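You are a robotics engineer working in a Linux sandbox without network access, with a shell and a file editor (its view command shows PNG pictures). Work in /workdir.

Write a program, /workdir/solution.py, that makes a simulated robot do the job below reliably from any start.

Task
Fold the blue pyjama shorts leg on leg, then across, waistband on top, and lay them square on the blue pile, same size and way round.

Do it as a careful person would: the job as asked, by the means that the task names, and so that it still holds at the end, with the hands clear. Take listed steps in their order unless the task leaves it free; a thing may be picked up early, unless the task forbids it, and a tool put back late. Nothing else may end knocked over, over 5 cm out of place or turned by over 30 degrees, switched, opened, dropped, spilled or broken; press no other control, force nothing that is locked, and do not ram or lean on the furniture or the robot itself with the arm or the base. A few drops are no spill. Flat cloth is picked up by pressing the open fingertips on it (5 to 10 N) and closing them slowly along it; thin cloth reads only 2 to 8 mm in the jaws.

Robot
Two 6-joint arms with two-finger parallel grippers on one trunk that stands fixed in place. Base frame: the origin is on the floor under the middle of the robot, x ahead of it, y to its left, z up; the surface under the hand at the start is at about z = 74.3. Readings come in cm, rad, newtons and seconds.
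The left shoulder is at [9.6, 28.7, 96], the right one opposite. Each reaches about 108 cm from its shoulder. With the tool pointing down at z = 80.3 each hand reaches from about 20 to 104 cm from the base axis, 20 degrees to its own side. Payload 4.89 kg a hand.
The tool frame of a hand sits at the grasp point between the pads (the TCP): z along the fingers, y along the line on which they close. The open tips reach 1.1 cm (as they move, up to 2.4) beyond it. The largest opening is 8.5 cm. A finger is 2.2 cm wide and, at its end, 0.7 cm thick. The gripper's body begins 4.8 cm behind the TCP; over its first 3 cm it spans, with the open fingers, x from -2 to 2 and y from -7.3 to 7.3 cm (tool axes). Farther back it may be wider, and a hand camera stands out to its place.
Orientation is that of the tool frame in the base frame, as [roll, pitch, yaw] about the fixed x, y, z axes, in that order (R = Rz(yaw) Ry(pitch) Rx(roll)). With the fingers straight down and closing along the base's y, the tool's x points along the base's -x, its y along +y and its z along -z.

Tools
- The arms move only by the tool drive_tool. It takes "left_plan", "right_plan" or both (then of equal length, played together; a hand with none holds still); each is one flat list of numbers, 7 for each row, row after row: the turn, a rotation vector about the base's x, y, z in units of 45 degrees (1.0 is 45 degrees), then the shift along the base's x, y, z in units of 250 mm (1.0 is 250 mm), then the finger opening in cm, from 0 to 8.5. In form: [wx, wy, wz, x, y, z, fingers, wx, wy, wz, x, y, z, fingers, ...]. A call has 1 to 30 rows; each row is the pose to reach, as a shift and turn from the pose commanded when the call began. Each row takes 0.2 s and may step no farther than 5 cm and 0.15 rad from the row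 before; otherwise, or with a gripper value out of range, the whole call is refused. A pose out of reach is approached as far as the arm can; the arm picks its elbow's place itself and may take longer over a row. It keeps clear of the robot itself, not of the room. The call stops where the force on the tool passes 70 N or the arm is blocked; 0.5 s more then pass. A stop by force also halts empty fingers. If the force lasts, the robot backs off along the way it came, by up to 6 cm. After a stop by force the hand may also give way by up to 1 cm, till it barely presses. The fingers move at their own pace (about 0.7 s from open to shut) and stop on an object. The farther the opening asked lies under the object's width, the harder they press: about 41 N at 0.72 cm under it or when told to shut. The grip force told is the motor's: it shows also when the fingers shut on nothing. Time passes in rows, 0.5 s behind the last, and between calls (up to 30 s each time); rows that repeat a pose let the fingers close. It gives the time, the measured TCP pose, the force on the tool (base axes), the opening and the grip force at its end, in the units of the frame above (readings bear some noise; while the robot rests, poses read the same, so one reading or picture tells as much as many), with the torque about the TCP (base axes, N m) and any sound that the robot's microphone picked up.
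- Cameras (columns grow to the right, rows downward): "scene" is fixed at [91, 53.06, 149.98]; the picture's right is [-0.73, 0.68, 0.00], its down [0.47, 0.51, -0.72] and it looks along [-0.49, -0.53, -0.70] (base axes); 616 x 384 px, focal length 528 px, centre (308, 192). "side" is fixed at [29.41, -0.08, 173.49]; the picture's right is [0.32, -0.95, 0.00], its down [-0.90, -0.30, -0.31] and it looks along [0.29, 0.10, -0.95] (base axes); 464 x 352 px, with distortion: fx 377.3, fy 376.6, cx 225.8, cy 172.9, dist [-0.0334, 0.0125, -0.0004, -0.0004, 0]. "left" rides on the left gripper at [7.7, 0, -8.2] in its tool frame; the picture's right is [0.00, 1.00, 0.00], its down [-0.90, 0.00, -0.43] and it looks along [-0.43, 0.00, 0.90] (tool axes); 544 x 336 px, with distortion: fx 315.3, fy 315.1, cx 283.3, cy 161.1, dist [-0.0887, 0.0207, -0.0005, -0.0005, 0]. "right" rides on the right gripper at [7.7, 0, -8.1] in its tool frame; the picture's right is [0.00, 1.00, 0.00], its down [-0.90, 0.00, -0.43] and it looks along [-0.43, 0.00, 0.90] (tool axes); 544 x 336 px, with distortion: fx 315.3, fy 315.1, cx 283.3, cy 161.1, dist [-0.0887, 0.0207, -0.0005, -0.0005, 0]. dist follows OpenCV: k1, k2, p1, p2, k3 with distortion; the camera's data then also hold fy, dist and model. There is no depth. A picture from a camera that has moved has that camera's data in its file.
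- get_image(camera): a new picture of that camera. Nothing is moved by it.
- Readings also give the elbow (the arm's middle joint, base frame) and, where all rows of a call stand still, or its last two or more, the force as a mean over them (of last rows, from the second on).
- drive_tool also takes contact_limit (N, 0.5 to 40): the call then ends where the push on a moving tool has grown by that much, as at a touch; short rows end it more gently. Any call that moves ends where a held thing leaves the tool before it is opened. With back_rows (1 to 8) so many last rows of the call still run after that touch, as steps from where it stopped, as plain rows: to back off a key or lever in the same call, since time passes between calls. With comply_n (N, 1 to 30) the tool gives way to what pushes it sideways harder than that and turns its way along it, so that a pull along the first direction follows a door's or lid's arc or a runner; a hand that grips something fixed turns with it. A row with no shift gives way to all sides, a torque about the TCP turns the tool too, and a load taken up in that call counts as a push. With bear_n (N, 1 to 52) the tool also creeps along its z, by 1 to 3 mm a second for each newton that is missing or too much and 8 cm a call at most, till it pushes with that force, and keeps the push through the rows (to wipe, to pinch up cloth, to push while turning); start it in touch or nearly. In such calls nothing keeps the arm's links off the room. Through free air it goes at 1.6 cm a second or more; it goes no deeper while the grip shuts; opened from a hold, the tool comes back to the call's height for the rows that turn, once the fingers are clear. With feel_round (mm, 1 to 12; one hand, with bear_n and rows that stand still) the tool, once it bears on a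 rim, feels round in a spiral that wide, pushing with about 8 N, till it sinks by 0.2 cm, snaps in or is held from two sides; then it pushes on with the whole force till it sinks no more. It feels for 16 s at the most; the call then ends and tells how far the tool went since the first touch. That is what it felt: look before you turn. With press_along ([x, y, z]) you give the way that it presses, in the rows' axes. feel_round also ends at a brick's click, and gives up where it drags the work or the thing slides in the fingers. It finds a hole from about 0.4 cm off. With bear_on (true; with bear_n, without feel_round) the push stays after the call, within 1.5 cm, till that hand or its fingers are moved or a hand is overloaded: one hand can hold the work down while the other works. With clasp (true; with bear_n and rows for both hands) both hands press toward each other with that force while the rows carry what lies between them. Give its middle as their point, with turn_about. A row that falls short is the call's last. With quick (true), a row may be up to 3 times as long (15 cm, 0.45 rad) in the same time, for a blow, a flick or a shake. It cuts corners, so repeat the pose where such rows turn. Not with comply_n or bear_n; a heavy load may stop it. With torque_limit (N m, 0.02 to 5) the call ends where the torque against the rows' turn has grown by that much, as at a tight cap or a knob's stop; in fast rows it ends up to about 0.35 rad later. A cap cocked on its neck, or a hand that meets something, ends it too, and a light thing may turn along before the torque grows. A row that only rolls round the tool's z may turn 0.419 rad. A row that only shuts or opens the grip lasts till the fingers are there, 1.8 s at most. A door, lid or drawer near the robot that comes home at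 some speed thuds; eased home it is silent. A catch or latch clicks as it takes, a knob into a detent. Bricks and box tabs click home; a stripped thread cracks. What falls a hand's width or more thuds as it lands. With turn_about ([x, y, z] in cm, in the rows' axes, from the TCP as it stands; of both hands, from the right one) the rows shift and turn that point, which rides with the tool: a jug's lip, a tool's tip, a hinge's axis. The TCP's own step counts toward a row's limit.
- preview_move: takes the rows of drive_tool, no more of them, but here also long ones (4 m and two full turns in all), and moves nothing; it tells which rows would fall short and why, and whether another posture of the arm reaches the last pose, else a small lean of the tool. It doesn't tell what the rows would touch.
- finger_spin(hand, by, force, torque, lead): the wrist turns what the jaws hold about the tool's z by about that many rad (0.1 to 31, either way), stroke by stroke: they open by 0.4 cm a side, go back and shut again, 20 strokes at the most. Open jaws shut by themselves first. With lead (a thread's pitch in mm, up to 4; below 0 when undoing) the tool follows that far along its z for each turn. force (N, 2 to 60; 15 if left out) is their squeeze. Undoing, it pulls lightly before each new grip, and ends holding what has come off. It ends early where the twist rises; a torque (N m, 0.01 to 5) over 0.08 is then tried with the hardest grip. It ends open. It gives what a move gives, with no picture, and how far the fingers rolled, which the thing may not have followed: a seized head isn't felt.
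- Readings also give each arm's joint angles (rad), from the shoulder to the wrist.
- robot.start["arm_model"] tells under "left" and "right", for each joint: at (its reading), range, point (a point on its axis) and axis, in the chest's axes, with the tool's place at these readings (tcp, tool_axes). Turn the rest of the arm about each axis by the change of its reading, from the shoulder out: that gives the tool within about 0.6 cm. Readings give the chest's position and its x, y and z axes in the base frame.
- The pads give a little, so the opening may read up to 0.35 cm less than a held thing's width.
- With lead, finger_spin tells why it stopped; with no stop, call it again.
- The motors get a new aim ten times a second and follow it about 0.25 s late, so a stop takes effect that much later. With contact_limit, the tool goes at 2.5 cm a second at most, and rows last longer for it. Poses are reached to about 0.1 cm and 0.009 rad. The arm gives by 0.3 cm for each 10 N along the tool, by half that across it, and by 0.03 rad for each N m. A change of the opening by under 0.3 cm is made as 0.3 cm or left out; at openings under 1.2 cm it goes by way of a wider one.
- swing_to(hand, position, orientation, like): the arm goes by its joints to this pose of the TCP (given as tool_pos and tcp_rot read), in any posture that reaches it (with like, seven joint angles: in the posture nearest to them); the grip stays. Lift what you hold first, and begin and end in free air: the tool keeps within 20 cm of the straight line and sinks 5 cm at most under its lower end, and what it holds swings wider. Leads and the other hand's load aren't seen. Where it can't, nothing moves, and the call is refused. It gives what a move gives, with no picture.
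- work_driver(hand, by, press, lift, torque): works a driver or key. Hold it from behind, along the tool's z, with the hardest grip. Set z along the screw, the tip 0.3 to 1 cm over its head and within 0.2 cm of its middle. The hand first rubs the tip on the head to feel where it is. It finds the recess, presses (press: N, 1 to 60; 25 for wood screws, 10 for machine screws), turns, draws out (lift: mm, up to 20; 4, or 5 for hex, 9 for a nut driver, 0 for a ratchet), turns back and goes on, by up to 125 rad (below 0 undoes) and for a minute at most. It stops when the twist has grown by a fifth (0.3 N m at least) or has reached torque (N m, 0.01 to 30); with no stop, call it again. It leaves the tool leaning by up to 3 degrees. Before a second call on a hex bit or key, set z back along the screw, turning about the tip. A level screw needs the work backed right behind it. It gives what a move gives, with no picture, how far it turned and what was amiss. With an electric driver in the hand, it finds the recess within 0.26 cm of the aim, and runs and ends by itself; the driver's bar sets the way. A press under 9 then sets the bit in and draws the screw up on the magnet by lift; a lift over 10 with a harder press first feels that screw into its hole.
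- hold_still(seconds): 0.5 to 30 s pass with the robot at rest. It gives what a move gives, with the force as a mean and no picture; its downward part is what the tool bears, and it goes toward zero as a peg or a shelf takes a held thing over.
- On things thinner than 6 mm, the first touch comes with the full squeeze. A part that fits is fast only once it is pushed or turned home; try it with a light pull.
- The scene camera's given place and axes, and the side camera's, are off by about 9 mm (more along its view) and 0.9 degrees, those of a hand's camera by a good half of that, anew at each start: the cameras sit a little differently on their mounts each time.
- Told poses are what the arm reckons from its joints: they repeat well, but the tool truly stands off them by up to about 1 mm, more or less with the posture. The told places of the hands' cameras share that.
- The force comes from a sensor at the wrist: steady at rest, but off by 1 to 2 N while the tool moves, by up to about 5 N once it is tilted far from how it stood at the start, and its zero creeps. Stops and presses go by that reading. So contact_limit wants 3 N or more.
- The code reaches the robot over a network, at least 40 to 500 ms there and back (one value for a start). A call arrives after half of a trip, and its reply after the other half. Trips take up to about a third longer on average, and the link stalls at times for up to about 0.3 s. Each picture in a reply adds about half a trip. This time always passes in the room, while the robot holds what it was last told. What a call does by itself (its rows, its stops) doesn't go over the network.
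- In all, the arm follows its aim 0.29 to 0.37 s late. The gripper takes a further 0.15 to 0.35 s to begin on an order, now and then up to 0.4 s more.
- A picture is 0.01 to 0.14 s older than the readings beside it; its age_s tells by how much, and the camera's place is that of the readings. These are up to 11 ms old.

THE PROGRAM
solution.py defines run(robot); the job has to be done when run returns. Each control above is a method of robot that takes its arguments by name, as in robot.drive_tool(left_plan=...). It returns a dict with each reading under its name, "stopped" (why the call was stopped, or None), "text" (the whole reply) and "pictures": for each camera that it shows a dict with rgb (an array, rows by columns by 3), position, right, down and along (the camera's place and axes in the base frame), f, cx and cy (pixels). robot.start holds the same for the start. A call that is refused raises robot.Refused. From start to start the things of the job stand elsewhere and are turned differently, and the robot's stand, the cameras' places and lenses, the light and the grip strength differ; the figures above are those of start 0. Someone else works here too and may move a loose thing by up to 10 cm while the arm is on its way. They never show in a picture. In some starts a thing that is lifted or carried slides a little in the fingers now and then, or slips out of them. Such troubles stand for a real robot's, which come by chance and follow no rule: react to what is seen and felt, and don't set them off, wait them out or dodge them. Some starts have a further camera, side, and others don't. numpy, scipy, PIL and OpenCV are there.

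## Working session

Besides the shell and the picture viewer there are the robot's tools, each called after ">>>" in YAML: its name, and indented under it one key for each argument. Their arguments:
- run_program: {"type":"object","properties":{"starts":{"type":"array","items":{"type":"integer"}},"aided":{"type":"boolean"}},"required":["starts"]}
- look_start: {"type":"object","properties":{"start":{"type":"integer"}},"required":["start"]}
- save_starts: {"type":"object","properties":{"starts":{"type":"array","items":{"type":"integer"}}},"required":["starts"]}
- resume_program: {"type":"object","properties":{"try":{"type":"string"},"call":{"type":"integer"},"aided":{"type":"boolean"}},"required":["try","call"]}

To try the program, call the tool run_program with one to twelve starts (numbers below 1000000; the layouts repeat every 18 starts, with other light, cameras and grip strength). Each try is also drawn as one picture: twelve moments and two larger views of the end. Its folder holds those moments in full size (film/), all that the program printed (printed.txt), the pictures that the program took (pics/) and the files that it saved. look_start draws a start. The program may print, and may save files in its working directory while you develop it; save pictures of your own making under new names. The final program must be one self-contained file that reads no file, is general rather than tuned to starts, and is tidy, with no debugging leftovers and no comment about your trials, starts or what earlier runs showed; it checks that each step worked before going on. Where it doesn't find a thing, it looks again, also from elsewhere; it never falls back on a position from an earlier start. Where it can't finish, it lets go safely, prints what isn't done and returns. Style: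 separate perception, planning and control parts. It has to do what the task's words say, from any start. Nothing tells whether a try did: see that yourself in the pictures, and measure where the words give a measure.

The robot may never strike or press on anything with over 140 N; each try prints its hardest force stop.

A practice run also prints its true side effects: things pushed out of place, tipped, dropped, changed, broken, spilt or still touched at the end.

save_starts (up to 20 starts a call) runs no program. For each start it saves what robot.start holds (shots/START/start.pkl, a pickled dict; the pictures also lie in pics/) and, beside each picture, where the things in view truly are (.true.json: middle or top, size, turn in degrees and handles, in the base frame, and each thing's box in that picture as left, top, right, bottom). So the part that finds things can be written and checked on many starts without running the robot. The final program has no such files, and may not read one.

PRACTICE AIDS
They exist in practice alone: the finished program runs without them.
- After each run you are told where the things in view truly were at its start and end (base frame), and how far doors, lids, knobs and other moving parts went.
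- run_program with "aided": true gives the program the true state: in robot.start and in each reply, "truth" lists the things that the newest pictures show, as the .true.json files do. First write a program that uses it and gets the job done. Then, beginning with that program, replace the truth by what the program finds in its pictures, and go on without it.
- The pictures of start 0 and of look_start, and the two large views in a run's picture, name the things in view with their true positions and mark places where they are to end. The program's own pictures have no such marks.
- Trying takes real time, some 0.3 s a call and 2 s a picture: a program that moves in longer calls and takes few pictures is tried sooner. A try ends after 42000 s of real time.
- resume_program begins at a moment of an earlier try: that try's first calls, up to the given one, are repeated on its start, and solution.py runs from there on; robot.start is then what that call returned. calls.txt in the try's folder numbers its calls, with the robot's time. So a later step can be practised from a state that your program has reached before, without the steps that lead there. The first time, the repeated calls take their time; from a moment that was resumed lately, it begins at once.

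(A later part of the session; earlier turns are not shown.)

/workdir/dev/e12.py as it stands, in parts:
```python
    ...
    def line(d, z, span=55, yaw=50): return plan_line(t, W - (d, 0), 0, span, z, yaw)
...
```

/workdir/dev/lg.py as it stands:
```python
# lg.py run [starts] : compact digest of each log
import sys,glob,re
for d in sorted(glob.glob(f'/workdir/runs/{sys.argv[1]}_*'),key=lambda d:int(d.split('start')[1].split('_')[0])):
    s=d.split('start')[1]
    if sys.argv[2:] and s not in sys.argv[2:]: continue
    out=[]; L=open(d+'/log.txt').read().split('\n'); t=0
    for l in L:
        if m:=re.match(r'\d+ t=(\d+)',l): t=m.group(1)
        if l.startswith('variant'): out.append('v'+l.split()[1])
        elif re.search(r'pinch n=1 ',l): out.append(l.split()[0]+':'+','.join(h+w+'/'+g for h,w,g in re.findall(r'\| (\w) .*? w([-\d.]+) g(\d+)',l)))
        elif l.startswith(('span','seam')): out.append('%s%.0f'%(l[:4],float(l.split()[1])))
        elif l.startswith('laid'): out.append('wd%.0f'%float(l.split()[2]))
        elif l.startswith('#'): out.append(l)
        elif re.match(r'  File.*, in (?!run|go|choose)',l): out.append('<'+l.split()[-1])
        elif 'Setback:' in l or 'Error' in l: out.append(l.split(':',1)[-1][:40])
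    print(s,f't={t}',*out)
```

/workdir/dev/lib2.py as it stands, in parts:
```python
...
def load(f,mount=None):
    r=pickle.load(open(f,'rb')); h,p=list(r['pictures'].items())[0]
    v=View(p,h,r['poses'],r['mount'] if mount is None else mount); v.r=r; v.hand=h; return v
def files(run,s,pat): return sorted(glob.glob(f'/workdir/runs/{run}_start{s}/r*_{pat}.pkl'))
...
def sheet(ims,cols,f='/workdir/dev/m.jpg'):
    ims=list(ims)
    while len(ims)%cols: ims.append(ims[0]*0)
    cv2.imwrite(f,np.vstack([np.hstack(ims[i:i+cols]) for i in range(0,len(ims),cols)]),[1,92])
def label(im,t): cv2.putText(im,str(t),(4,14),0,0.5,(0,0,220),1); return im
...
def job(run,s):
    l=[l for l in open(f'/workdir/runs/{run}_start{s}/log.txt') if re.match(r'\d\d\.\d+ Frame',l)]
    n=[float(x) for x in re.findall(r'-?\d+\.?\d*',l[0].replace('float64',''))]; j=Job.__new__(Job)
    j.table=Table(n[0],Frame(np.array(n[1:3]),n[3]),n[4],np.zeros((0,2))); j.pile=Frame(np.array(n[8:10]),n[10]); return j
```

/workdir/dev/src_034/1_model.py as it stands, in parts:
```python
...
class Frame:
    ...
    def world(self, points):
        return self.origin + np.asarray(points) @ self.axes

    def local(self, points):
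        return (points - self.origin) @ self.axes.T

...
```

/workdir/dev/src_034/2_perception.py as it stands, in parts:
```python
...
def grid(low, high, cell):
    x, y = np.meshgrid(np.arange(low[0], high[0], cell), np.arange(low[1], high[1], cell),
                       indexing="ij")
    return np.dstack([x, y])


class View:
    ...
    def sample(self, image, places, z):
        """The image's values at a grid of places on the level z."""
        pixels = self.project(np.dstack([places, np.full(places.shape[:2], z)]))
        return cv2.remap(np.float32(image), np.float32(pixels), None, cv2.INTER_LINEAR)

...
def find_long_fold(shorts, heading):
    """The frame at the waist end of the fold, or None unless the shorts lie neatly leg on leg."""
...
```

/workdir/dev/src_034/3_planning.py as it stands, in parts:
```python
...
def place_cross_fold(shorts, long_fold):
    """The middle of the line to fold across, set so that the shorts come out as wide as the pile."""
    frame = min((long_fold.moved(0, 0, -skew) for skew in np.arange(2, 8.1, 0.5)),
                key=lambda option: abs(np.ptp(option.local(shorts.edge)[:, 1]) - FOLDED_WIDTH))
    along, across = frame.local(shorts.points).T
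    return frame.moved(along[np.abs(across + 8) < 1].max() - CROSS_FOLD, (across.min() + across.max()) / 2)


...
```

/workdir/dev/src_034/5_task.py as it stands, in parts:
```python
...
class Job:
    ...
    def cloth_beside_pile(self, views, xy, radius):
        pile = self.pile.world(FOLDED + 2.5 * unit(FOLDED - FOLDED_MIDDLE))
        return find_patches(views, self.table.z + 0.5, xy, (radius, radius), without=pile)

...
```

>>> run_program:
  starts: [1008,1009,1010,1011,1013,1014,1016,1017,1018,1020,1022,1025]

```text
start 1008: the program ran to its end; ended at 321 s after 153 calls; force stops 0; side effects: none; picture: runs/034_start1008/film.png
truly, at the start (base frame, cm): blue pyjama shorts middle [48.9, 14.0, 76.9], its own corners (two of the hem, then the upper outer ends) [[50.7, 21.9, 74.4], [53.6, 4.5, 74.4], [48.3, 15.0, 76.4], [51.1, 16.3, 77.1]], the middle of its top edge [52.1, 21.6, 76.7], 21% lying open; folded pyjama shorts middle [54.9, -26.2, 76.7], turned -105.0 degrees; folded pyjama shorts middle [53.5, -25.0, 75.1], turned -107.0 degrees
truly, at the end (base frame, cm): blue pyjama shorts middle [53.8, -24.7, 78.5], its own corners (two of the hem, then the upper outer ends) [[54.1, -42.1, 77.5], [55.0, -38.6, 77.7], [65.6, -33.1, 80.6], [67.8, -33.2, 78.4]], the middle of its top edge [72.2, -17.0, 79.6], 31% lying open; folded pyjama shorts middle [54.9, -26.2, 76.7], turned -105.0 degrees; folded pyjama shorts middle [53.5, -25.0, 75.1], turned -107.0 degrees

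start 1009: the program ran to its end; ended at 513 s after 229 calls; force stops 0; side effects: none; picture: runs/034_start1009/film.png
truly, at the start (base frame, cm): blue pyjama shorts middle [50.6, 8.8, 77.1], its own corners (two of the hem, then the upper outer ends) [[52.7, 16.6, 74.6], [55.0, -0.9, 74.6], [50.0, 9.8, 76.6], [52.9, 11.0, 77.3]], the middle of its top edge [54.0, 16.2, 76.9], 21% lying open; folded pyjama shorts middle [59.5, -31.2, 76.9], turned -112.0 degrees; folded pyjama shorts middle [58.8, -29.5, 75.2], turned -115.0 degrees
truly, at the end (base frame, cm): blue pyjama shorts middle [58.3, -29.3, 78.7], its own corners (two of the hem, then the upper outer ends) [[60.7, -45.1, 77.8], [58.4, -44.0, 78.0], [70.8, -38.0, 80.3], [70.5, -39.1, 78.2]], the middle of its top edge [76.5, -23.0, 79.6], 30% lying open; folded pyjama shorts middle [59.5, -31.2, 76.9], turned -112.0 degrees; folded pyjama shorts middle [58.8, -29.5, 75.2], turned -115.0 degrees
Beginning again, because there is no cloth in the left hand.

start 1010: the program ran to its end; ended at 307 s after 151 calls; force stops 0; side effects: none; picture: runs/034_start1010/film.png
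truly, at the start (base frame, cm): blue pyjama shorts middle [44.9, -0.8, 75.9], its own corners (two of the hem, then the upper outer ends) [[47.2, 7.0, 73.5], [49.1, -10.6, 73.5], [44.4, 0.2, 75.4], [47.3, 1.4, 76.1]], the middle of its top edge [48.5, 6.6, 75.8], 21% lying open; folded pyjama shorts middle [58.6, -39.9, 75.7], turned -78.0 degrees; folded pyjama shorts middle [57.0, -39.7, 74.1], turned -80.0 degrees
truly, at the end (base frame, cm): blue pyjama shorts middle [56.6, -39.1, 77.5], its own corners (two of the hem, then the upper outer ends) [[64.6, -50.8, 77.9], [65.5, -51.5, 76.9], [70.9, -41.5, 79.2], [73.0, -39.3, 77.6]], the middle of its top edge [68.6, -24.0, 77.8], 30% lying open; folded pyjama shorts middle [58.6, -39.9, 75.7], turned -78.0 degrees; folded pyjama shorts middle [57.0, -39.7, 74.1], turned -80.0 degrees

start 1011: the program ran to its end; ended at 289 s after 155 calls; force stops 0; side effects: none; picture: runs/034_start1011/film.png
truly, at the start (base frame, cm): blue pyjama shorts middle [63.8, 2.7, 76.5], its own corners (two of the hem, then the upper outer ends) [[66.2, 10.4, 74.0], [67.8, -7.2, 74.0], [63.3, 3.7, 76.0], [66.2, 4.8, 76.7]], the middle of its top edge [67.6, 10.0, 76.3], 21% lying open; folded pyjama shorts middle [67.3, -39.3, 76.3], turned -88.0 degrees; folded pyjama shorts middle [65.3, -39.2, 74.6], turned -91.0 degrees
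truly, at the end (base frame, cm): blue pyjama shorts middle [65.6, -36.6, 78.2], its own corners (two of the hem, then the upper outer ends) [[72.6, -51.7, 77.2], [77.2, -47.1, 78.1], [77.8, -42.0, 79.8], [81.5, -40.7, 77.9]], the middle of its top edge [79.4, -24.5, 78.4], 31% lying open; folded pyjama shorts middle [67.2, -39.3, 76.3], turned -88.0 degrees; folded pyjama shorts middle [65.2, -39.2, 74.6], turned -91.0 degrees

start 1013: the program ran to its end; ended at 331 s after 154 calls; force stops 0; side effects: none; picture: runs/034_start1013/film.png
truly, at the start (base frame, cm): blue pyjama shorts middle [60.3, 9.8, 76.0], its own corners (two of the hem, then the upper outer ends) [[63.8, 17.1, 73.5], [62.8, -0.5, 73.5], [60.0, 11.0, 75.5], [63.0, 11.6, 76.2]], the middle of its top edge [65.1, 16.5, 75.8], 21% lying open; folded pyjama shorts middle [67.3, -33.5, 75.8], turned -79.0 degrees; folded pyjama shorts middle [65.3, -33.0, 74.1], turned -82.0 degrees
truly, at the end (base frame, cm): blue pyjama shorts middle [65.1, -31.7, 77.6], its own corners (two of the hem, then the upper outer ends) [[75.2, -44.2, 76.9], [74.7, -46.7, 77.0], [80.1, -34.4, 78.5], [81.4, -32.7, 77.3]], the middle of its top edge [77.5, -16.4, 79.2], 31% lying open; folded pyjama shorts middle [67.3, -33.5, 75.8], turned -79.0 degrees; folded pyjama shorts middle [65.3, -33.0, 74.1], turned -82.0 degrees

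start 1014: the program ran to its end; ended at 293 s after 153 calls; force stops 0; side effects: none; picture: runs/034_start1014/film.png
truly, at the start (base frame, cm): blue pyjama shorts middle [67.6, -5.0, 75.7], its own corners (two of the hem, then the upper outer ends) [[71.8, 1.9, 73.2], [69.1, -15.5, 73.2], [67.3, -3.8, 75.1], [70.5, -3.5, 75.8]], the middle of its top edge [73.0, 1.2, 75.5], 21% lying open; folded pyjama shorts middle [74.6, -47.4, 75.5], turned -77.0 degrees; folded pyjama shorts middle [72.6, -47.0, 73.8], turned -80.0 degrees
truly, at the end (base frame, cm): blue pyjama shorts middle [72.2, -46.6, 77.2], its own corners (two of the hem, then the upper outer ends) [[80.3, -59.3, 76.7], [80.5, -60.0, 76.5], [88.0, -48.6, 78.2], [88.9, -45.4, 76.8]], the middle of its top edge [84.2, -31.8, 78.5], 31% lying open; folded pyjama shorts middle [74.6, -47.4, 75.5], turned -77.0 degrees; folded pyjama shorts middle [72.6, -47.0, 73.8], turned -80.0 degrees

start 1016: the program ran to its end; ended at 298 s after 157 calls; force stops 0; side effects: none; picture: runs/034_start1016/film.png
truly, at the start (base frame, cm): blue pyjama shorts middle [60.2, 6.2, 76.7], its own corners (two of the hem, then the upper outer ends) [[61.1, 14.2, 74.2], [66.0, -2.7, 74.2], [59.5, 7.1, 76.2], [62.2, 8.8, 76.9]], the middle of its top edge [62.5, 14.1, 76.5], 21% lying open; folded pyjama shorts middle [76.3, -35.8, 76.5], turned -78.0 degrees; folded pyjama shorts middle [74.4, -36.0, 74.9], turned -80.0 degrees
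truly, at the end (base frame, cm): blue pyjama shorts middle [75.1, -35.5, 78.4], its own corners (two of the hem, then the upper outer ends) [[82.8, -51.0, 78.2], [81.3, -47.7, 77.4], [89.9, -36.7, 80.0], [92.4, -36.1, 77.6]], the middle of its top edge [88.0, -22.6, 78.4], 30% lying open; folded pyjama shorts middle [76.3, -35.8, 76.5], turned -78.0 degrees; folded pyjama shorts middle [74.4, -36.0, 74.9], turned -80.0 degrees

start 1017: the program ran to its end; ended at 710 s after 363 calls; force stops 0; side effects: none; picture: runs/034_start1017/film.png
truly, at the start (base frame, cm): blue pyjama shorts middle [56.2, 5.1, 75.7], its own corners (two of the hem, then the upper outer ends) [[58.8, 12.7, 73.2], [60.0, -4.9, 73.2], [55.7, 6.1, 75.2], [58.7, 7.2, 75.9]], the middle of its top edge [60.1, 12.3, 75.5], 21% lying open; folded pyjama shorts middle [71.1, -30.6, 75.5], turned -79.0 degrees; folded pyjama shorts middle [69.3, -30.8, 73.8], turned -81.0 degrees
truly, at the end (base frame, cm): blue pyjama shorts middle [51.9, 10.6, 75.3], its own corners (two of the hem, then the upper outer ends) [[76.0, 12.7, 73.5], [36.8, 7.9, 67.1], [45.5, 20.5, 73.4], [58.6, 4.3, 73.3]], the middle of its top edge [54.5, 21.0, 74.1], 30% lying open; folded pyjama shorts middle [71.1, -30.6, 75.5], turned -79.0 degrees; folded pyjama shorts middle [69.3, -30.8, 73.8], turned -81.0 degrees
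Beginning again, because the legs do not lie side by side.
Beginning again, because the shorts do not lie square on the pile.
Beginning again, because a corner would not be pinched.
Enough()

start 1018: the program ran to its end; ended at 346 s after 157 calls; force stops 0; side effects: none; picture: runs/034_start1018/film.png
truly, at the start (base frame, cm): blue pyjama shorts middle [48.5, 7.2, 76.1], its own corners (two of the hem, then the upper outer ends) [[50.5, 15.1, 73.6], [53.0, -2.4, 73.6], [47.9, 8.3, 75.6], [50.8, 9.5, 76.3]], the middle of its top edge [51.8, 14.8, 75.9], 21% lying open; folded pyjama shorts middle [58.7, -32.2, 75.9], turned -102.0 degrees; folded pyjama shorts middle [57.5, -30.9, 74.2], turned -105.0 degrees; snake plant middle [83.9, 62.2, 98.5], turned -77.0 degrees
truly, at the end (base frame, cm): blue pyjama shorts middle [57.1, -30.1, 77.7], its own corners (two of the hem, then the upper outer ends) [[62.1, -44.7, 76.8], [59.2, -47.9, 77.8], [70.6, -36.7, 78.5], [70.9, -36.9, 77.0]], the middle of its top edge [73.8, -20.6, 78.7], 31% lying open; folded pyjama shorts middle [58.7, -32.1, 75.9], turned -102.0 degrees; folded pyjama shorts middle [57.4, -30.9, 74.2], turned -105.0 degrees

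start 1020: the program ran to its end; ended at 283 s after 155 calls; force stops 0; side effects: none; picture: runs/034_start1020/film.png
truly, at the start (base frame, cm): blue pyjama shorts middle [72.2, 4.9, 76.2], its own corners (two of the hem, then the upper outer ends) [[76.2, 11.9, 73.7], [73.9, -5.6, 73.7], [71.9, 6.0, 75.7], [75.0, 6.4, 76.4]], the middle of its top edge [77.4, 11.2, 76.0], 21% lying open; folded pyjama shorts middle [81.1, -31.4, 76.0], turned -84.0 degrees; folded pyjama shorts middle [79.2, -31.8, 74.4], turned -87.0 degrees
truly, at the end (base frame, cm): blue pyjama shorts middle [79.7, -29.3, 77.8], its own corners (two of the hem, then the upper outer ends) [[89.3, -44.7, 77.1], [85.5, -44.5, 77.1], [94.6, -33.3, 78.3], [96.7, -28.6, 77.0]], the middle of its top edge [92.8, -15.6, 79.5], 32% lying open; folded pyjama shorts middle [81.1, -31.4, 76.0], turned -84.0 degrees; folded pyjama shorts middle [79.2, -31.8, 74.4], turned -87.0 degrees

start 1022: the program ran to its end; ended at 758 s after 309 calls; force stops 0; side effects: none; picture: runs/034_start1022/film.png
truly, at the start (base frame, cm): blue pyjama shorts middle [53.2, 1.9, 76.6], its own corners (two of the hem, then the upper outer ends) [[55.8, 9.6, 74.1], [57.0, -8.0, 74.2], [52.7, 3.0, 76.1], [55.7, 4.0, 76.8]], the middle of its top edge [57.1, 9.2, 76.5], 21% lying open; folded pyjama shorts middle [63.7, -37.6, 76.4], turned -60.0 degrees; folded pyjama shorts middle [61.0, -37.2, 74.8], turned -63.0 degrees; succulent middle [96.2, -63.6, 79.3], turned -96.0 degrees
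truly, at the end (base frame, cm): blue pyjama shorts middle [59.2, 13.6, 75.6], its own corners (two of the hem, then the upper outer ends) [[54.3, 34.6, 76.0], [56.3, -6.6, 77.1], [74.5, -2.1, 75.3], [69.9, 32.3, 75.7]], the middle of its top edge [71.0, 15.2, 74.4], 37% lying open; folded pyjama shorts middle [63.7, -37.6, 76.4], turned -60.0 degrees; folded pyjama shorts middle [61.0, -37.2, 74.8], turned -63.0 degrees
Beginning again, because the legs do not lie side by side.
Beginning again, because the shorts do not lie open.
Beginning again, because the shorts do not lie open.
Beginning again, because the shorts do not lie open.
Beginning again, because the shorts do not lie open.
Beginning again, because the shorts do not lie open.
Enough()

start 1025: the program ran to its end; ended at 357 s after 198 calls; force stops 0; side effects: none; picture: runs/034_start1025/film.png
truly, at the start (base frame, cm): blue pyjama shorts middle [74.1, 1.3, 76.8], its own corners (two of the hem, then the upper outer ends) [[78.1, 8.3, 74.3], [75.7, -9.2, 74.3], [73.8, 2.4, 76.2], [76.9, 2.8, 76.9]], the middle of its top edge [79.3, 7.6, 76.6], 21% lying open; folded pyjama shorts middle [80.2, -40.3, 76.6], turned -98.0 degrees; folded pyjama shorts middle [78.2, -39.8, 74.9], turned -101.0 degrees
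truly, at the end (base frame, cm): blue pyjama shorts middle [83.3, 8.0, 74.9], its own corners (two of the hem, then the upper outer ends) [[63.1, -10.1, 75.8], [80.7, -16.7, 75.3], [107.3, 14.0, 75.6], [103.6, 11.9, 75.1]], the middle of its top edge [98.1, 29.1, 75.1], 55% lying open; folded pyjama shorts middle [80.2, -40.3, 76.6], turned -98.0 degrees; folded pyjama shorts middle [78.2, -39.8, 74.9], turned -101.0 degrees; snake plant middle [116.8, 51.5, 99.1], turned -83.0 degrees
Beginning again, because leg does not lie neatly on leg.
Beginning again, because the corner is not where it was.
Beginning again, because the corner is not where it was.
Beginning again, because the corner is not where it was.
Beginning again, because the corner is not where it was.
Beginning again, because the corner is not where it was.
Setback('the corner is not where it was')
```

```bash
cd /workdir/dev; python lg.py 034; cat fin.py last.py raw.py
```

```text
1008 t=320 # pick 509 False 26.0 46:l0.7/6 58:r0.35/14 span41 75:l0.38/36 span66 # open 1460 [-4.  2.] [[-34.0, 15.0], [-35.0, -18.0]] 95:l0.45/36,r0.67/7 # tips [-1.8  1.2] [-2.3 -2.6] # joined 1930 (array([44.,  1.]), 0) # halving left -8 60 107:l0.58/25,r0.99/33 span38 # pile 0.6 # halved 1131 45.6 # 0.5 18.9 28.4 125:l0.93/33,r0.61/27 # ahead [ 4.  -4.1] # beyond [ 0.9 -0.7  0.5  0.7] # DONE
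1009 t=512 # pick 526 False 27.0 46:l0.56/11 58:r0.32/8 # !! there is no cloth in the left hand | # pick 724 False 28.0 83:l0.32/13 95:r0.32/65 span49 112:l0.36/65 span60 # pick 1808 True 58.0 134:l0.52/8,r0.32/25 151:l0.36/65,r0.4/17 span63 # open 1364 [-7.  2.] [[-33.0, 16.0], [-31.0, -18.0]] 170:l0.32/66,r0.6/21 # tips [-2.4  2.2] [-1.8 -1.3] # joined 1900 (array([43., -0.]), 0) # halving left -7 60 182:l0.68/8,r0.36/65 span39 # pile 0.4 # halved 1184 46.2 # -0.5 18.9 28.2 202:l0.84/49,r0.72/20 # ahead [ 3.9 -3.9] # beyond [ 0.1 -0.4  0.6  0.5] # DONE
1010 t=307 # pick 512 False 27.0 45:l0.55/11 58:r0.29/11 span42 75:l0.4/17 span64 # open 1499 [-5.  0.] [[-35.0, 15.0], [-36.0, -16.0]] 94:l0.43/13,r0.29/69 # tips [-1.9  1.8] [-2.9 -2.2] # joined 1945 (array([43., -0.]), -3) # halving left -5 0 106:l0.68/7,r0.32/69 span37 # pile 0.6 # halved 1138 46.3 # -0.8 19.4 28.0 124:l0.84/69,r0.65/37 # ahead [ 3.9 -4.1] # beyond [ 0.4 -0.2  0.8  0.2] # DONE
1011 t=288 # pick 514 False 27.0 47:l0.37/66 59:r0.27/12 span42 76:l0.2/65 span65 # open 1581 [-5.  2.] [[-36.0, 15.0], [-35.0, -19.0]] 95:l0.44/13,r0.41/65 # tips [-2.1  1.8] [-2.7 -1.9] # joined 1797 (array([43., -1.]), -6) # halving left 7 0 107:l0.65/7,r0.68/51 span38 # pile 0.6 # halved 1203 45.4 # -1.1 18.6 28.8 125:l0.88/66,r0.37/65 # ahead [ 3.9 -2.7] # beyond [ 0.5  0.2  0.7 -0.5] # DONE
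1013 t=331 # pick 518 False 27.0 46:l0.75/8 58:r0.2/42 span43 75:l0.37/43 span63 # open 1444 [-8.  2.] [[-34.0, 15.0], [-34.0, -16.0]] 94:l0.31/43,r0.48/6 # tips [-3.   2.5] [-2.7 -1.9] # joined 1951 (array([43., -0.]), -2) # halving left 16 40 107:l0.54/32,r0.31/43 span39 # pile 0.4 # halved 1181 45.6 # -0.1 18.6 29.4 126:l0.82/40,r0.75/27 # ahead [ 3.8 -3. ] # beyond [ 0.3  0.2  0.7 -0.1] # DONE
1014 t=293 # pick 516 False 27.0 43:l0.28/9 56:r0.36/55 span43 73:l0.56/7 span61 # open 1235 [-10.   1.] [[-30.0, 15.0], [-28.0, -17.0]] 93:l0.36/55,r0.6/11 # tips [-1.6  1.8] [-2.1 -1.9] # joined 1721 (array([43., -3.]), -9) # halving left 4 40 105:l0.48/56,r0.44/55 span36 # pile 0.4 # halved 1129 43.3 # 0.6 20.0 27.4 123:l0.8/24,r0.84/45 # ahead [-0.7 -3.3] # beyond [ 0.7 -0.2  0.8 -0.3] # DONE
1016 t=297 # pick 508 False 26.0 45:l0.68/5 58:r0.24/39 span42 75:l0.4/14 span65 # open 1441 [-6.  0.] [[-34.0, 16.0], [-32.0, -18.0]] 94:l0.64/5,r0.72/8 # tips [-1.7  1.8] [-1.5 -2.4] # joined 1911 (array([43., -0.]), -2) # halving left 7 0 106:l0.68/28,r0.64/20 span37 # pile 0.4 # halved 1110 43.6 # 0.6 18.9 26.9 124:l0.76/26,r0.68/28 # ahead [ 4.  -5.6] # beyond [ 2.2 -0.3  0.5  1.6] # DONE
1017 t=710 # pick 509 False 27.0 44:l0.31/22 57:r0.21/86 span42 74:l0.44/22 span62 # open 1303 [-9.  2.] [[-30.0, 16.0], [-32.0, -14.0]] 93:l0.31/86,r0.31/86 # tips [-1.4  2.5] [-2.5 -2.4] # joined 1361 (array([32.,  8.]), 34) # !! the legs do not lie side by side | # pick 1366 True 49.0 114:l0.47/20,r0.57/14 131:l0.36/30,r0.39/18 span63 # open 1279 [-7.  2.] [[-31.0, 15.0], [-30.0, -18.0]] 151:l0.52/11,r0.39/86 # tips [-1.4  2.2] [-2.6 -1.7] # joined 1895 (array([43., -1.]), -3) # halving left -5 40 167:l0.75/20,r0.39/86 span40 # pile 0.4 # halved 1106 45.5 # -0.2 18.3 27.6 186:l0.83/19,r0.31/87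 # ahead [ 4.  -4.6] # beyond [3.7 1.1 0.6 1.2] # !! the shorts do not lie square on the pile | 241:r0.39/9 # pile 0.4 # pick 675 False 25.0 263:l0.73/17 275:r0.52/18 span45 292:l0.44/87 span38 312:r0.29/86 span57 # pick 1262 False 58.0 337:l0.39/86,r0.0/69 346:r0.0/69 355:r0.0/69 # !! a corner would not be pinched | <do <new
1018 t=346 # pick 513 False 27.0 45:l0.39/14 58:r0.31/18 span43 75:l0.76/15 span66 # open 1478 [-5.  3.] [[-35.0, 15.0], [-36.0, -15.0]] 95:l0.28/46,r0.59/5 # tips [-2.6  1.8] [-1.7 -2.1] # joined 1977 (array([43.,  0.]), 0) # halving left -8 40 111:l0.59/37,r0.59/5 span37 # pile 0.6 # halved 1194 46.6 # -1.0 18.6 29.3 129:l0.73/40,r0.67/15 # ahead [ 3.9 -3.4] # beyond [-0.4  0.4  0.8  0.2] # DONE
1020 t=283 # pick 518 False 28.0 47:l0.2/60 59:r0.24/54 span44 76:l0.36/17 span63 # open 1343 [-9.  0.] [[-33.0, 15.0], [-32.0, -16.0]] 95:l0.28/60,r0.32/60 # tips [-2.4  2.1] [-2.1 -2.1] # joined 1926 (array([43., -0.]), -2) # halving left 11 20 108:l0.36/61,r0.52/6 span39 # pile 0.4 # halved 1121 45.8 # -0.2 20.4 27.6 127:l0.68/43,r0.72/37 # ahead [ 4.  -3.7] # beyond [ 2.3  0.9  0.7 -0.4] # DONE
1022 t=757 # pick 511 False 27.0 46:l0.16/75 58:r0.32/75 span42 75:l0.44/24 span63 # open 1275 [-9. -2.] [[-29.0, 16.0], [-29.0, -17.0]] 95:l0.48/75,r0.52/10 # tips [-2.7  2.2] [-0.5 -1.7] # joined 1412 (array([33.,  8.]), 34) # !! the legs do not lie side by side | # pick 1418 True 49.0 119:l0.36/75,r0.6/14 135:l0.24/74,r0.4/24 span56 # open 1149 None None # !! the shorts do not lie open | # pick 1158 True 61.0 160:l0.4/75,r0.44/75 175:l0.24/75,r0.72/66 span46 # open 980 [-13.  -4.] None # !! the shorts do not lie open | # pick 991 True 51.0 199:l0.4/76,r0.44/76 214:l0.36/75,r0.64/32 span46 # open 908 [-15.  -2.] None # !! the shorts do not lie open | # pick 918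 True 53.0 240:l0.64/8,r0.44/75 256:l0.44/9,r0.64/36 span48 # open 905 [-14.  -1.] None # !! the shorts do not lie open | # pick 915 True 55.0 280:l0.44/24,r0.48/46 296:l0.44/75,r0.6/28 span49 # open 871 [-15.   1.] None # !! the shorts do not lie open | <do <new
1025 t=357 # pick 518 False 27.0 47:l0.41/59 58:r0.24/59 span43 75:l0.6/9 span64 # open 1324 [-9.  3.] [[-31.0, 15.0], [-31.0, -16.0]] 94:l0.31/59,r0.36/59 # tips [-2.5  1.9] [-1.9 -1.9] # joined 1885 (array([43., -0.]), 0) # halving left 23 0 107:l0.6/30,r0.67/10 span38 # pile 0.4 # halved 1353 45.6 # !! leg does not lie neatly on leg | # pick 1343 True 47.0 # !! the corner is not where it was | # pick 1344 True 47.0 # !! the corner is not where it was | # pick 1344 True 47.0 # !! the corner is not where it was | # pick 1343 True 47.0 # !! the corner is not where it was | # pick 1344 True 47.0 # !! the corner is not where it was | # pick 1344 True 47.0 # !! the corner is not where it was | <do <new <take_hems <take  the corner is not where it was
# fin.py run starts : halved (last left_halve) and end views in the pile's frame, with pile outline
from lib2 import *
run,starts=sys.argv[1],sys.argv[2].split(','); cols=int(sys.argv[3]) if sys.argv[3:] else 4
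if starts==['all']: starts=sorted((d.split('start')[1] for d in glob.glob(f'/workdir/runs/{run}_*')),key=lambda x:int(x.split('_')[0]))
ims=[]; cell=0.1
for s in starts:
    F=files(run,s,'right_end')
    if not F: continue
    j=job(run,s); v=load(F[0]); L=grid((-35,-38),(7,7),cell); P=j.pile.world(L); z=j.table.z+4.6
    im=v.sample(v.rgb,P,z); im=im/np.median(v.rgb[v.cloth>0],0)*(.35,.45,.7); o=np.ascontiguousarray(np.clip(im*255,0,255).astype(np.uint8)[::-1,::-1,::-1])
    px=lambda q:np.int32(((7,7)-np.array(q))/cell)[...,::-1]
    cv2.polylines(o,[px(FOLDED)],True,(0,0,255),1)
    for t in v.r.get('truth') or []:
        if 'own_corners' in t:
            for i,q in enumerate(t['own_corners']+[t['neck']]): cv2.circle(o,tuple(int(x) for x in px(j.pile.local(np.array(q[:2])))),4,[(0,0,255),(255,0,255),(0,255,0),(255,255,0),(0,255,255)][i],2)
            print(s,{k:np.round(x,1).tolist() for k,x in t.items() if k in('size','top_z')},round(t['top_z']-j.table.z,1), j.pile.local(np.array(t['corners'])[:,:2]).round(1).tolist())
    p=find_patches([v],z,j.pile.world((-13,-15)),(30,30))[0]; l=j.pile.local(p.edge); print(s,l.min(0),l.max(0),np.ptp(l,axis=0))
    ims.append(label(o,s))
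sheet(ims,cols)
# last.py run:starts[;run:starts] pattern cols cell (rx,ry) [index] : ortho of one picture
from lib2 import *
pat,cols,cell,R=sys.argv[2],int(sys.argv[3]),float(sys.argv[4]),np.array(eval(sys.argv[5])); idx=eval(sys.argv[6]) if sys.argv[6:] else [-1]; ims=[]
for part in sys.argv[1].split(';'):
  run,starts=part.split(':'); starts=starts.split(',')
  if starts==['all']: starts=sorted((d.split('start')[1] for d in glob.glob(f'/workdir/runs/{run}_*')),key=lambda x:int(x.split('_')[0]))
  for s in starts:
    F=[f for f in files(run,s,'*') if re.search(pat,os.path.basename(f)) and 'scene' not in f]
    for f in (F if idx=='all' else [F[i] for i in idx if -len(F)<=i<len(F)]):
        v=load(f); T=[t for t in v.r.get('truth') or [] if 'own_corners' in t]; j=job(run,s); z=j.table.z+.6
        try: c=j.cloth_beside_pile([v],v.eye[:2],70)[0].middle
        except IndexError: continue
        P=grid(c-R,c+R-1e-6,cell); im=v.sample(v.rgb,P,z); im=im/np.median(v.rgb[v.cloth>0],0)*(.35,.45,.7)
        o=np.ascontiguousarray(np.clip(im*255,0,255).astype(np.uint8)[::-1,::-1,::-1])
        for t in T:
            for i,q in enumerate(t['own_corners']+[t['neck']]): cv2.circle(o,tuple(int(x) for x in ((c+R-q[:2])/cell)[::-1]),4,[(0,0,255),(255,0,255),(0,255,0),(255,255,0),(0,255,255)][i],2)
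        cv2.line(o,(5,25),(5+int(10/cell),25),(0,0,0),2); ims.append(label(o,run+':'+s+' '+os.path.basename(f)[1:-4]))
sheet(ims,cols)
# raw.py run starts regex cols scale
from lib2 import *
import re
run,starts,pat,cols,sc=sys.argv[1],sys.argv[2].split(','),sys.argv[3],int(sys.argv[4]),float(sys.argv[5]); ims=[]
if starts==['all']: starts=sorted((d.split('start')[1] for d in glob.glob(f'/workdir/runs/{run}_*')),key=lambda x:int(x.split('_')[0]))
for s in starts:
    for f in files(run,s,'*'):
        if not re.search(pat,os.path.basename(f)): continue
        r=pickle.load(open(f,'rb')); h,p=list(r['pictures'].items())[0]; o=p['rgb'].astype(float)
        o=np.ascontiguousarray(np.clip(o*245/np.percentile(o,97).clip(150),0,255).astype(np.uint8)[:,:,::-1])
        if h in HANDS:
            v=load(f)
            for t in r.get('truth') or []:
                if 'own_corners' in t:
                    for i,c in enumerate(t['own_corners']+[t['neck']]): cv2.circle(o,tuple(int(x) for x in v.project(np.array(c))),5,[(0,0,255),(255,0,255),(0,255,0),(255,255,0),(0,255,255)][i],2)
            o=o[::-1,::-1]
        ims.append(label(cv2.resize(o,(int(544*sc),int(336*sc)),interpolation=cv2.INTER_AREA),s+' '+os.path.basename(f)[1:-4]))
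sheet(ims,cols)
```

```bash
cd /workdir/dev; python fin.py 034 all 4
```

```text
1008 [-28.01 -30.8 ] [ 0.65 -0.73] [28.66 30.07]
1009 [-28.16 -30.72] [ 0.27 -0.34] [28.42 30.38]
1010 [-28.26 -30.36] [ 0.17 -0.15] [28.42 30.21]
1011 [-28.26 -29.75] [0.18 0.21] [28.44 29.95]
1013 [-28.16 -29.98] [0.18 0.32] [28.34 30.3 ]
1014 [-28.31 -29.94] [ 0.47 -0.09] [28.78 29.85]
1016 [-28.02 -31.76] [ 1.94 -0.16] [29.96 31.6 ]
1017 [-28.11 -31.23] [3.13 1.22] [31.24 32.46]
1018 [-28.23 -30.47] [-0.33  0.49] [27.9  30.95]
1020 [-28.23 -29.86] [1.92 1.04] [30.15 30.9 ]
```

View /workdir/dev/m.jpg

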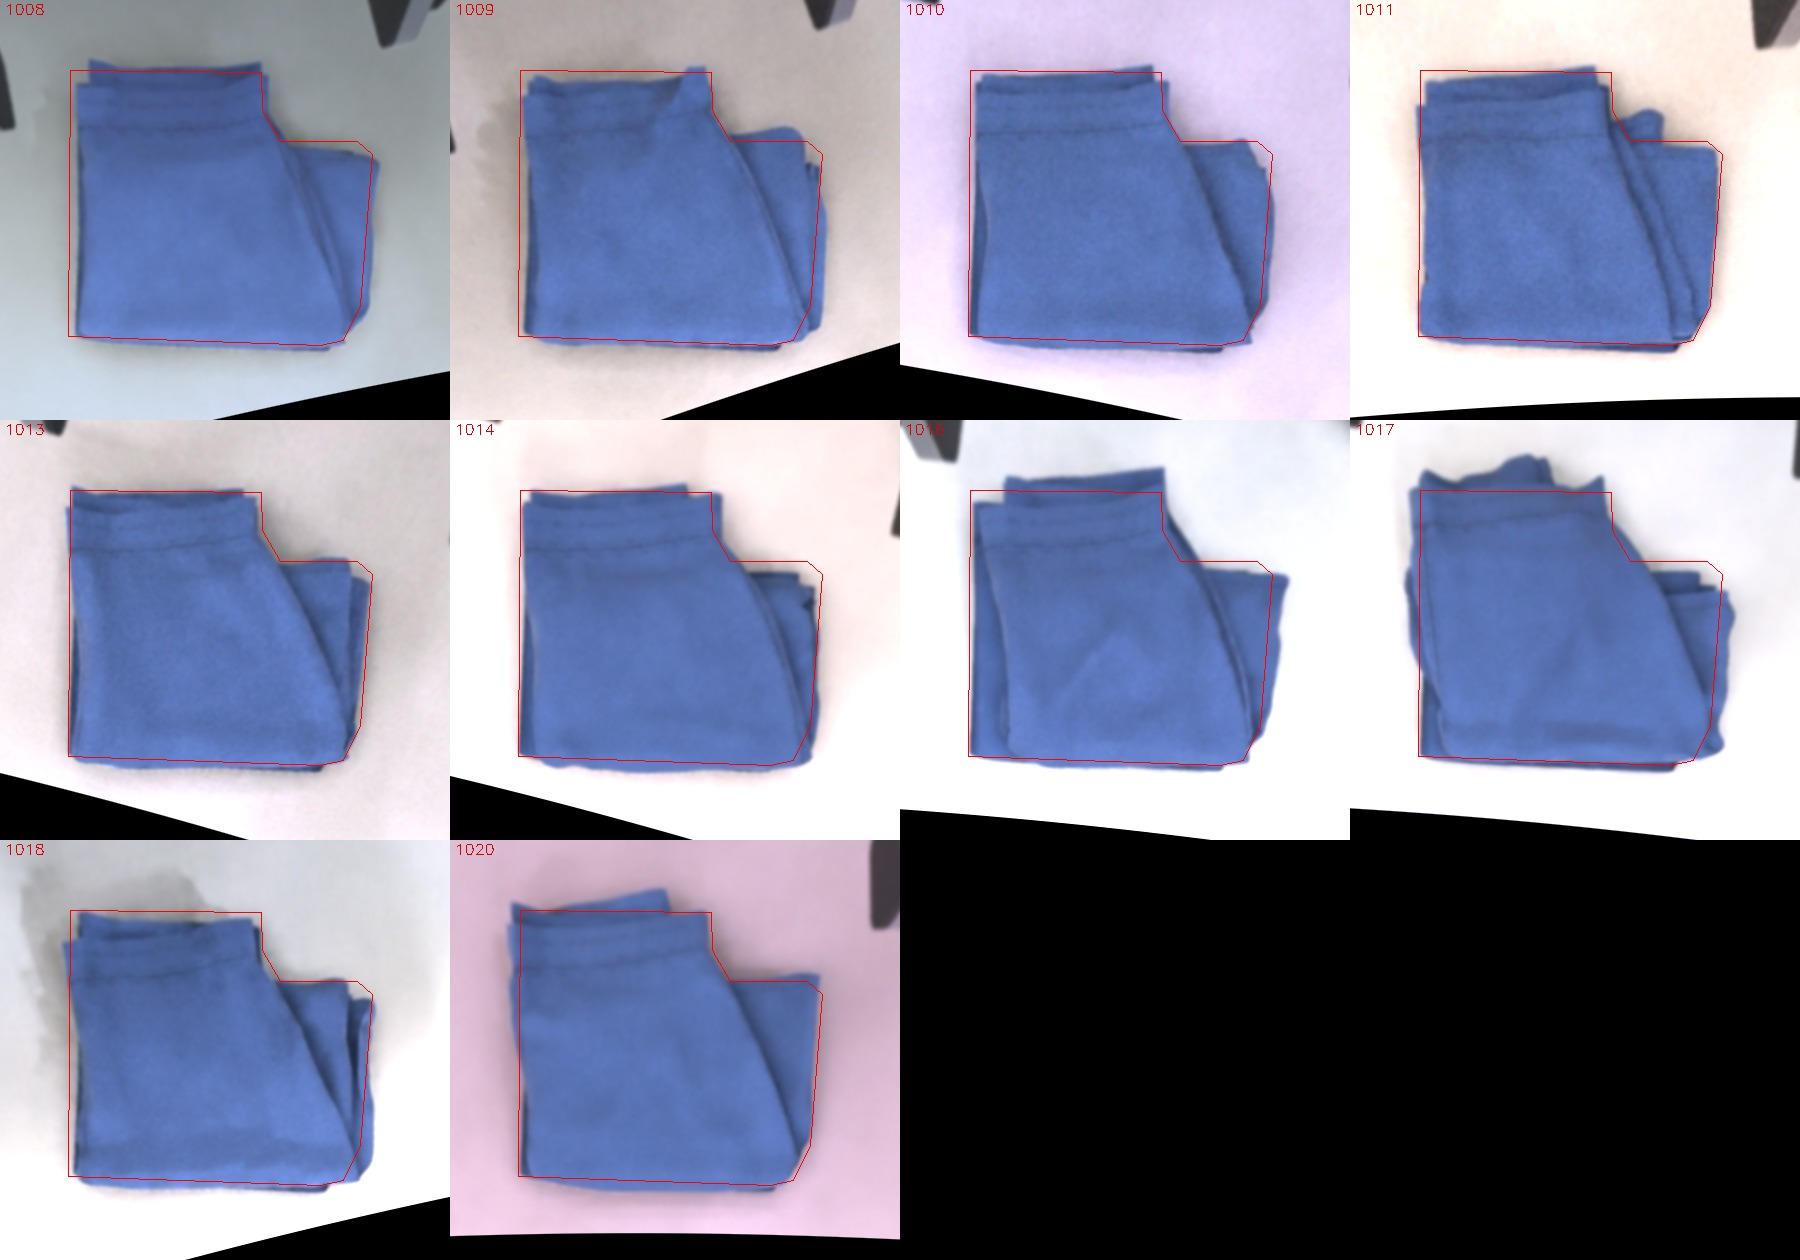

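```bash
cd /workdir/dev; ls ../runs/034_start1022/ | head -70 | tr '\n' ' '; python last.py '034:1014,1017,1022,1025,1016,1020' 'left_(open|join|halve)' 6 0.25 '(36,38)' '[0]'; cp m.jpg m1.jpg;  python last.py '034:1014,1017,1022,1025,1016,1020' 'left_(open|join|halve)' 6 0.25 '(36,38)' '[2]'; cp m.jpg m2.jpg; python last.py '034:1014,1017,1011,1025,1016,1020' 'left_(halve)' 6 0.25 '(36,38)' '[0]'; python -c "
import cv2,numpy as np
cv2.imwrite('m.jpg',np.vstack([cv2.imread(f) for f in ('m1.jpg','m2.jpg','m.jpg')]))"
```

```text
calls.txt film film.png log.txt pics printed.txt r002_left_survey.pkl r003_right_survey.pkl r005_left_survey.pkl r006_right_survey.pkl r008_left_survey.pkl r009_right_survey.pkl r016_left_survey.pkl r017_right_survey.pkl r019_left_survey.pkl r020_right_survey.pkl r023_left_survey.pkl r024_right_survey.pkl r026_left_survey.pkl r027_right_survey.pkl r029_left_survey.pkl r030_right_survey.pkl r033_left_survey.pkl r034_right_survey.pkl r036_left_pick.pkl r050_right_trail.pkl r052_right_trail.pkl r067_left_wide.pkl r069_left_wide.pkl r085_left_open.pkl r087_left_join.pkl r088_right_join.pkl r100_left_join.pkl r105_left_pick.pkl r107_left_pick.pkl r109_left_pick.pkl r111_left_pick.pkl r112_right_pick.pkl r126_left_legs.pkl r128_left_pick.pkl r129_right_pick.pkl r145_left_open.pkl r150_left_pick.pkl r152_left_pick.pkl r153_right_pick.pkl r166_left_legs.pkl r168_left_pick.pkl r169_right_pick.pkl r185_left_open.pkl r190_left_pick.pkl r192_left_pick.pkl r193_right_pick.pkl r206_left_legs.pkl r208_left_pick.pkl r209_right_pick.pkl r224_left_open.pkl r229_left_pick.pkl r231_left_pick.pkl r232_right_pick.pkl r246_left_legs.pkl r248_left_pick.pkl r249_right_pick.pkl r266_left_open.pkl r271_left_pick.pkl r273_left_pick.pkl r274_right_pick.pkl r286_left_legs.pkl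 r288_left_pick.pkl r289_right_pick.pkl r306_left_open.pkl 
```

View /workdir/dev/m.jpg

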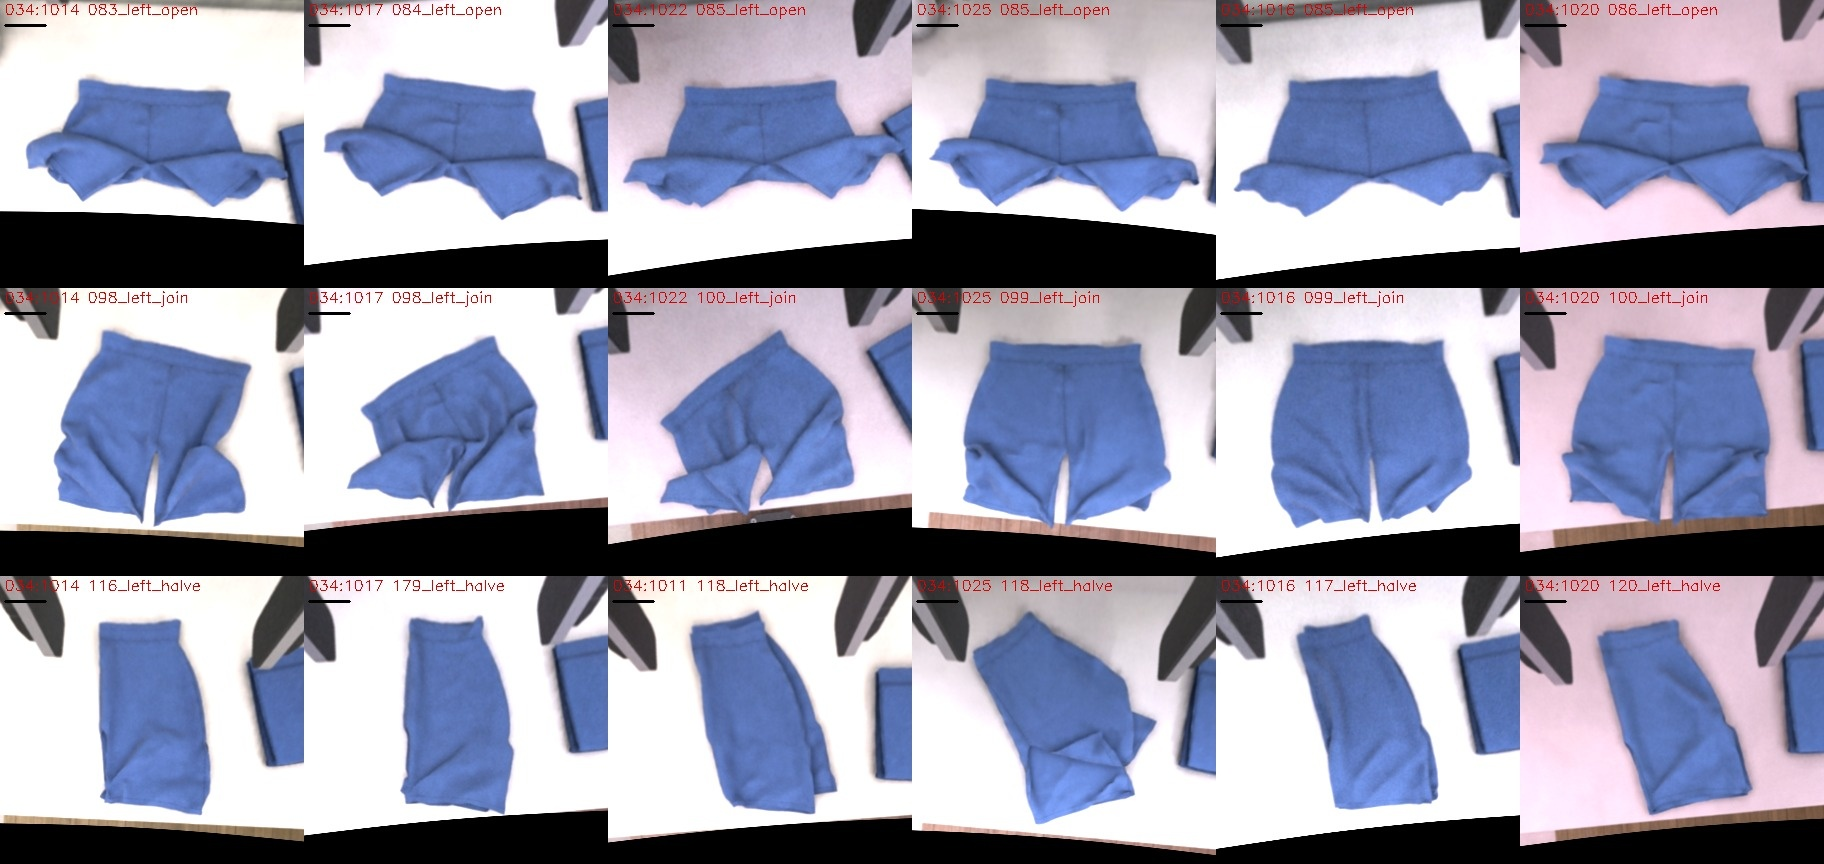

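```bash
cd /workdir/dev; cat > hv.py <<'E'
# hv.py run starts cols: halved shorts in the cross-fold frame with planned pinches
from lib2 import *
log=lambda *a:None
import lib2; lib2.log=log
run,starts=sys.argv[1],sys.argv[2].split(','); cols=int(sys.argv[3])
if starts==['all']: starts=sorted((d.split('start')[1] for d in glob.glob(f'/workdir/runs/{run}_*')),key=lambda x:int(x.split('_')[0]))
ims=[]; cell=0.125
for s in starts:
    F=files(run,s,'left_halve')
    if not F: continue
    j=job(run,s); v=load(F[-1]); p=j.cloth_beside_pile([v],v.eye[:2],70)[0]
    h=[float(l.split()[3]) for l in open(f'/workdir/runs/{run}_start{s}/log.txt') if l.startswith('# halving')][-1]+j.table.front.heading
    lf=find_long_fold(p,h)
    if not lf: continue
    f=place_cross_fold(p,lf); hi=np.array((30,18)); P=f.world(grid((-25,-18),hi,cell))
    im=v.sample(v.rgb,P,j.table.z+.6); im=im/np.median(v.rgb[v.cloth>0],0); im=(1+(im-1)*1.8)*(.35,.45,.7); o=np.ascontiguousarray(np.clip(im*255,0,255).astype(np.uint8)[::-1,::-1,::-1])
    cv2.line(o,(0,240),(288,240),(0,0,255),1)
    ims.append(label(o,f'{s} sk{lf.heading-f.heading:.1f} w{np.ptp(f.local(p.edge)[:,1]):.1f}'))
sheet(ims,cols)
E
python hv.py 034 all 5; grep -h "halve:" ../runs/034_start1025/log.txt | cut -c1-230 | sed 's/do\/new\/fold_leg_on_leg//'
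```

```text
100 t=190 halve:/move n=14 | l [93.76 14.5  87.77] F[-0.7  0.6 -0.3] w8.52 g0.0 | r [57.   15.82 87.74] F[ 0.  -2.1  1.4] w8.52 g0.0 
101 t=192 halve:/take_line/pinch/press/move n=4 | l [93.77 14.52 77.75] F[ 0.   0.7 -0.1] w8.52 g0.0 | r [56.84 15.93 77.76] F[ 1.2 -1.4  0.9] w8.52 g0.1 
102 t=193 halve:/take_line/pinch/press/move n=3 | l [93.73 14.53 75.74] F[-0.2  0.5  0.5] w8.52 g0.1 | r [56.83 15.91 75.77] F[ 1.  -0.5  2.5] w8.52 g1.1 
103 t=194 halve:/take_line/pinch/press/move n=1 | l [93.76 14.5  75.59] F[-0.5  0.9  4. ] w8.52 g0.4 | r [56.85 15.95 75.68] F[-0.5 -0.8  6.9] w8.52 g0.9 
104 t=195 halve:/take_line/pinch/press/move n=1 | l [93.77 14.5  75.58] F[-1.4  1.1  6.8] w8.57 g0.5 | r [56.85 15.96 75.65] F[-0.7 -1.4  9.1] w8.57 g0.5 
105 t=196 halve:/take_line/pinch/press/move n=1 | l [93.77 14.49 75.56] F[-1.8  1.   8.1] w8.57 g1.0 
106 t=198 halve:/take_line/pinch n=6 | l [93.52 14.54 76.91] F[0.1 0.4 5.4] w1.56 g1.3 | r [57.1  15.9  76.94] F[ 0.7 -0.5  4.5] w1.68 g2.4 
107 t=204 halve:/take_line/pinch n=1 | l [93.53 14.54 76.96] F[-1.5  0.7  7.1] w0.6 g30.8 | r [57.1  15.92 77.01] F[ 0.  -1.4  6.3] w0.67 g10.7 
108 t=209 halve:/move n=19 | l [ 97.77   8.99 110.72] F[-1.9  1.7 -1.6] w0.48 g59.4 | r [ 68.71  -9.01 103.36] F[ 0.1 -0.1 -0.2] w0.24 g60.2 
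109 t=211 halve:/tighten/feel n=8 | l [ 98.91   9.57 110.7 ] F[-3.2  1.1 -1.7] w0.48 g60.2 | r [ 67.53  -9.63 103.35] F[1.9 0.6 0.2] w0.24 g59.5 STOP stopped in row 6 (right hand): the force on the tool chang
110 t=212 halve:/tighten/move n=1 | l [ 98.47   9.42 110.7 ] F[-1.9  1.5 -1.3] w0.48 g59.2 | r [ 67.91  -9.41 103.45] F[ 0.8 -0.8  0.5] w0.24 g59.8 
111 t=215 halve:/move n=11 | l [ 99.86  -3.5  100.7 ] F[-2.6  1.6  0.2] w0.48 g60.1 | r [ 75.53 -31.2  104.55] F[ 1.6  1.3 -1.1] w0.24 g59.8 
112 t=220 halve:/move n=22 | l [95.4  25.69 77.58] F[-1.   1.3  1. ] w0.48 g59.6 | r [59.51 14.16 77.57] F[ 2.1 -1.   1. ] w0.24 g59.3 
113 t=222 halve:/release/move n=1 | l [95.41 25.68 77.57] F[0.1 2.  0.8] w2.95 g0.1 | r [59.51 14.16 77.57] F[ 1.4 -1.2  1.2] w3.05 g0.0 
114 t=224 halve:/release/move n=9 | l [94.27 27.46 86.81] F[-0.8  0.8  0.4] w2.95 g0.0 | r [58.56 15.48 86.75] F[-0.6 -0.2 -1. ] w3.05 g0.0 
115 t=228 halve:/check_pile/look_down/travel/move n=15 | l [ 67.4   37.09 102.31] F[ 0.3 -0.3  0.2] w8.52 g0.0 | r [ 74.83 -39.53 115.6 ] F[ 0.1 -0.3  0.6] w8.52 g0.0 
117 t=231 halve:/see/look_down/travel/move n=8 | l [ 64.45   8.63 119.63] F[-0.1  0.   0.4] w8.52 g0.1 | r [ 67.88 -41.39 102.35] F[-0.9 -0.6  0.7] w8.52 g0.1 
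119 t=233 halve:/see/look_down/travel/move n=3 | l [ 77.33   9.32 119.56] F[-0.2  0.9  0.3] w8.52 g0.0 | r [ 67.95 -41.46 102.41] F[-0.6 -0.5  0.9] w8.52 g0.1 
121 t=234 halve:do/let_go/move n=1 | l [ 77.35   9.33 120.55] F[0.  0.3 0. ] w8.52 g0.0 | r [ 67.97 -41.41 103.43] F[-0.3 -0.4  0.1] w8.52 g0.0 
122 t=236 halve:do/let_go/travel/move n=3 | l [ 77.25   9.28 120.57] F[0.  0.8 0. ] w8.52 g0.0 | r [ 67.68 -41.36 103.34] F[0.2 0.  0.4] w8.52 g0.1 
123 t=239 halve:do/let_go/travel/move n=8 | l [ 67.47  36.97 102.32] F[ 0.  -0.4  0. ] w8.52 g0.1 | r [ 67.88 -41.39 102.39] F[-0.3 -0.2  0.6] w8.52 g0.1 
```

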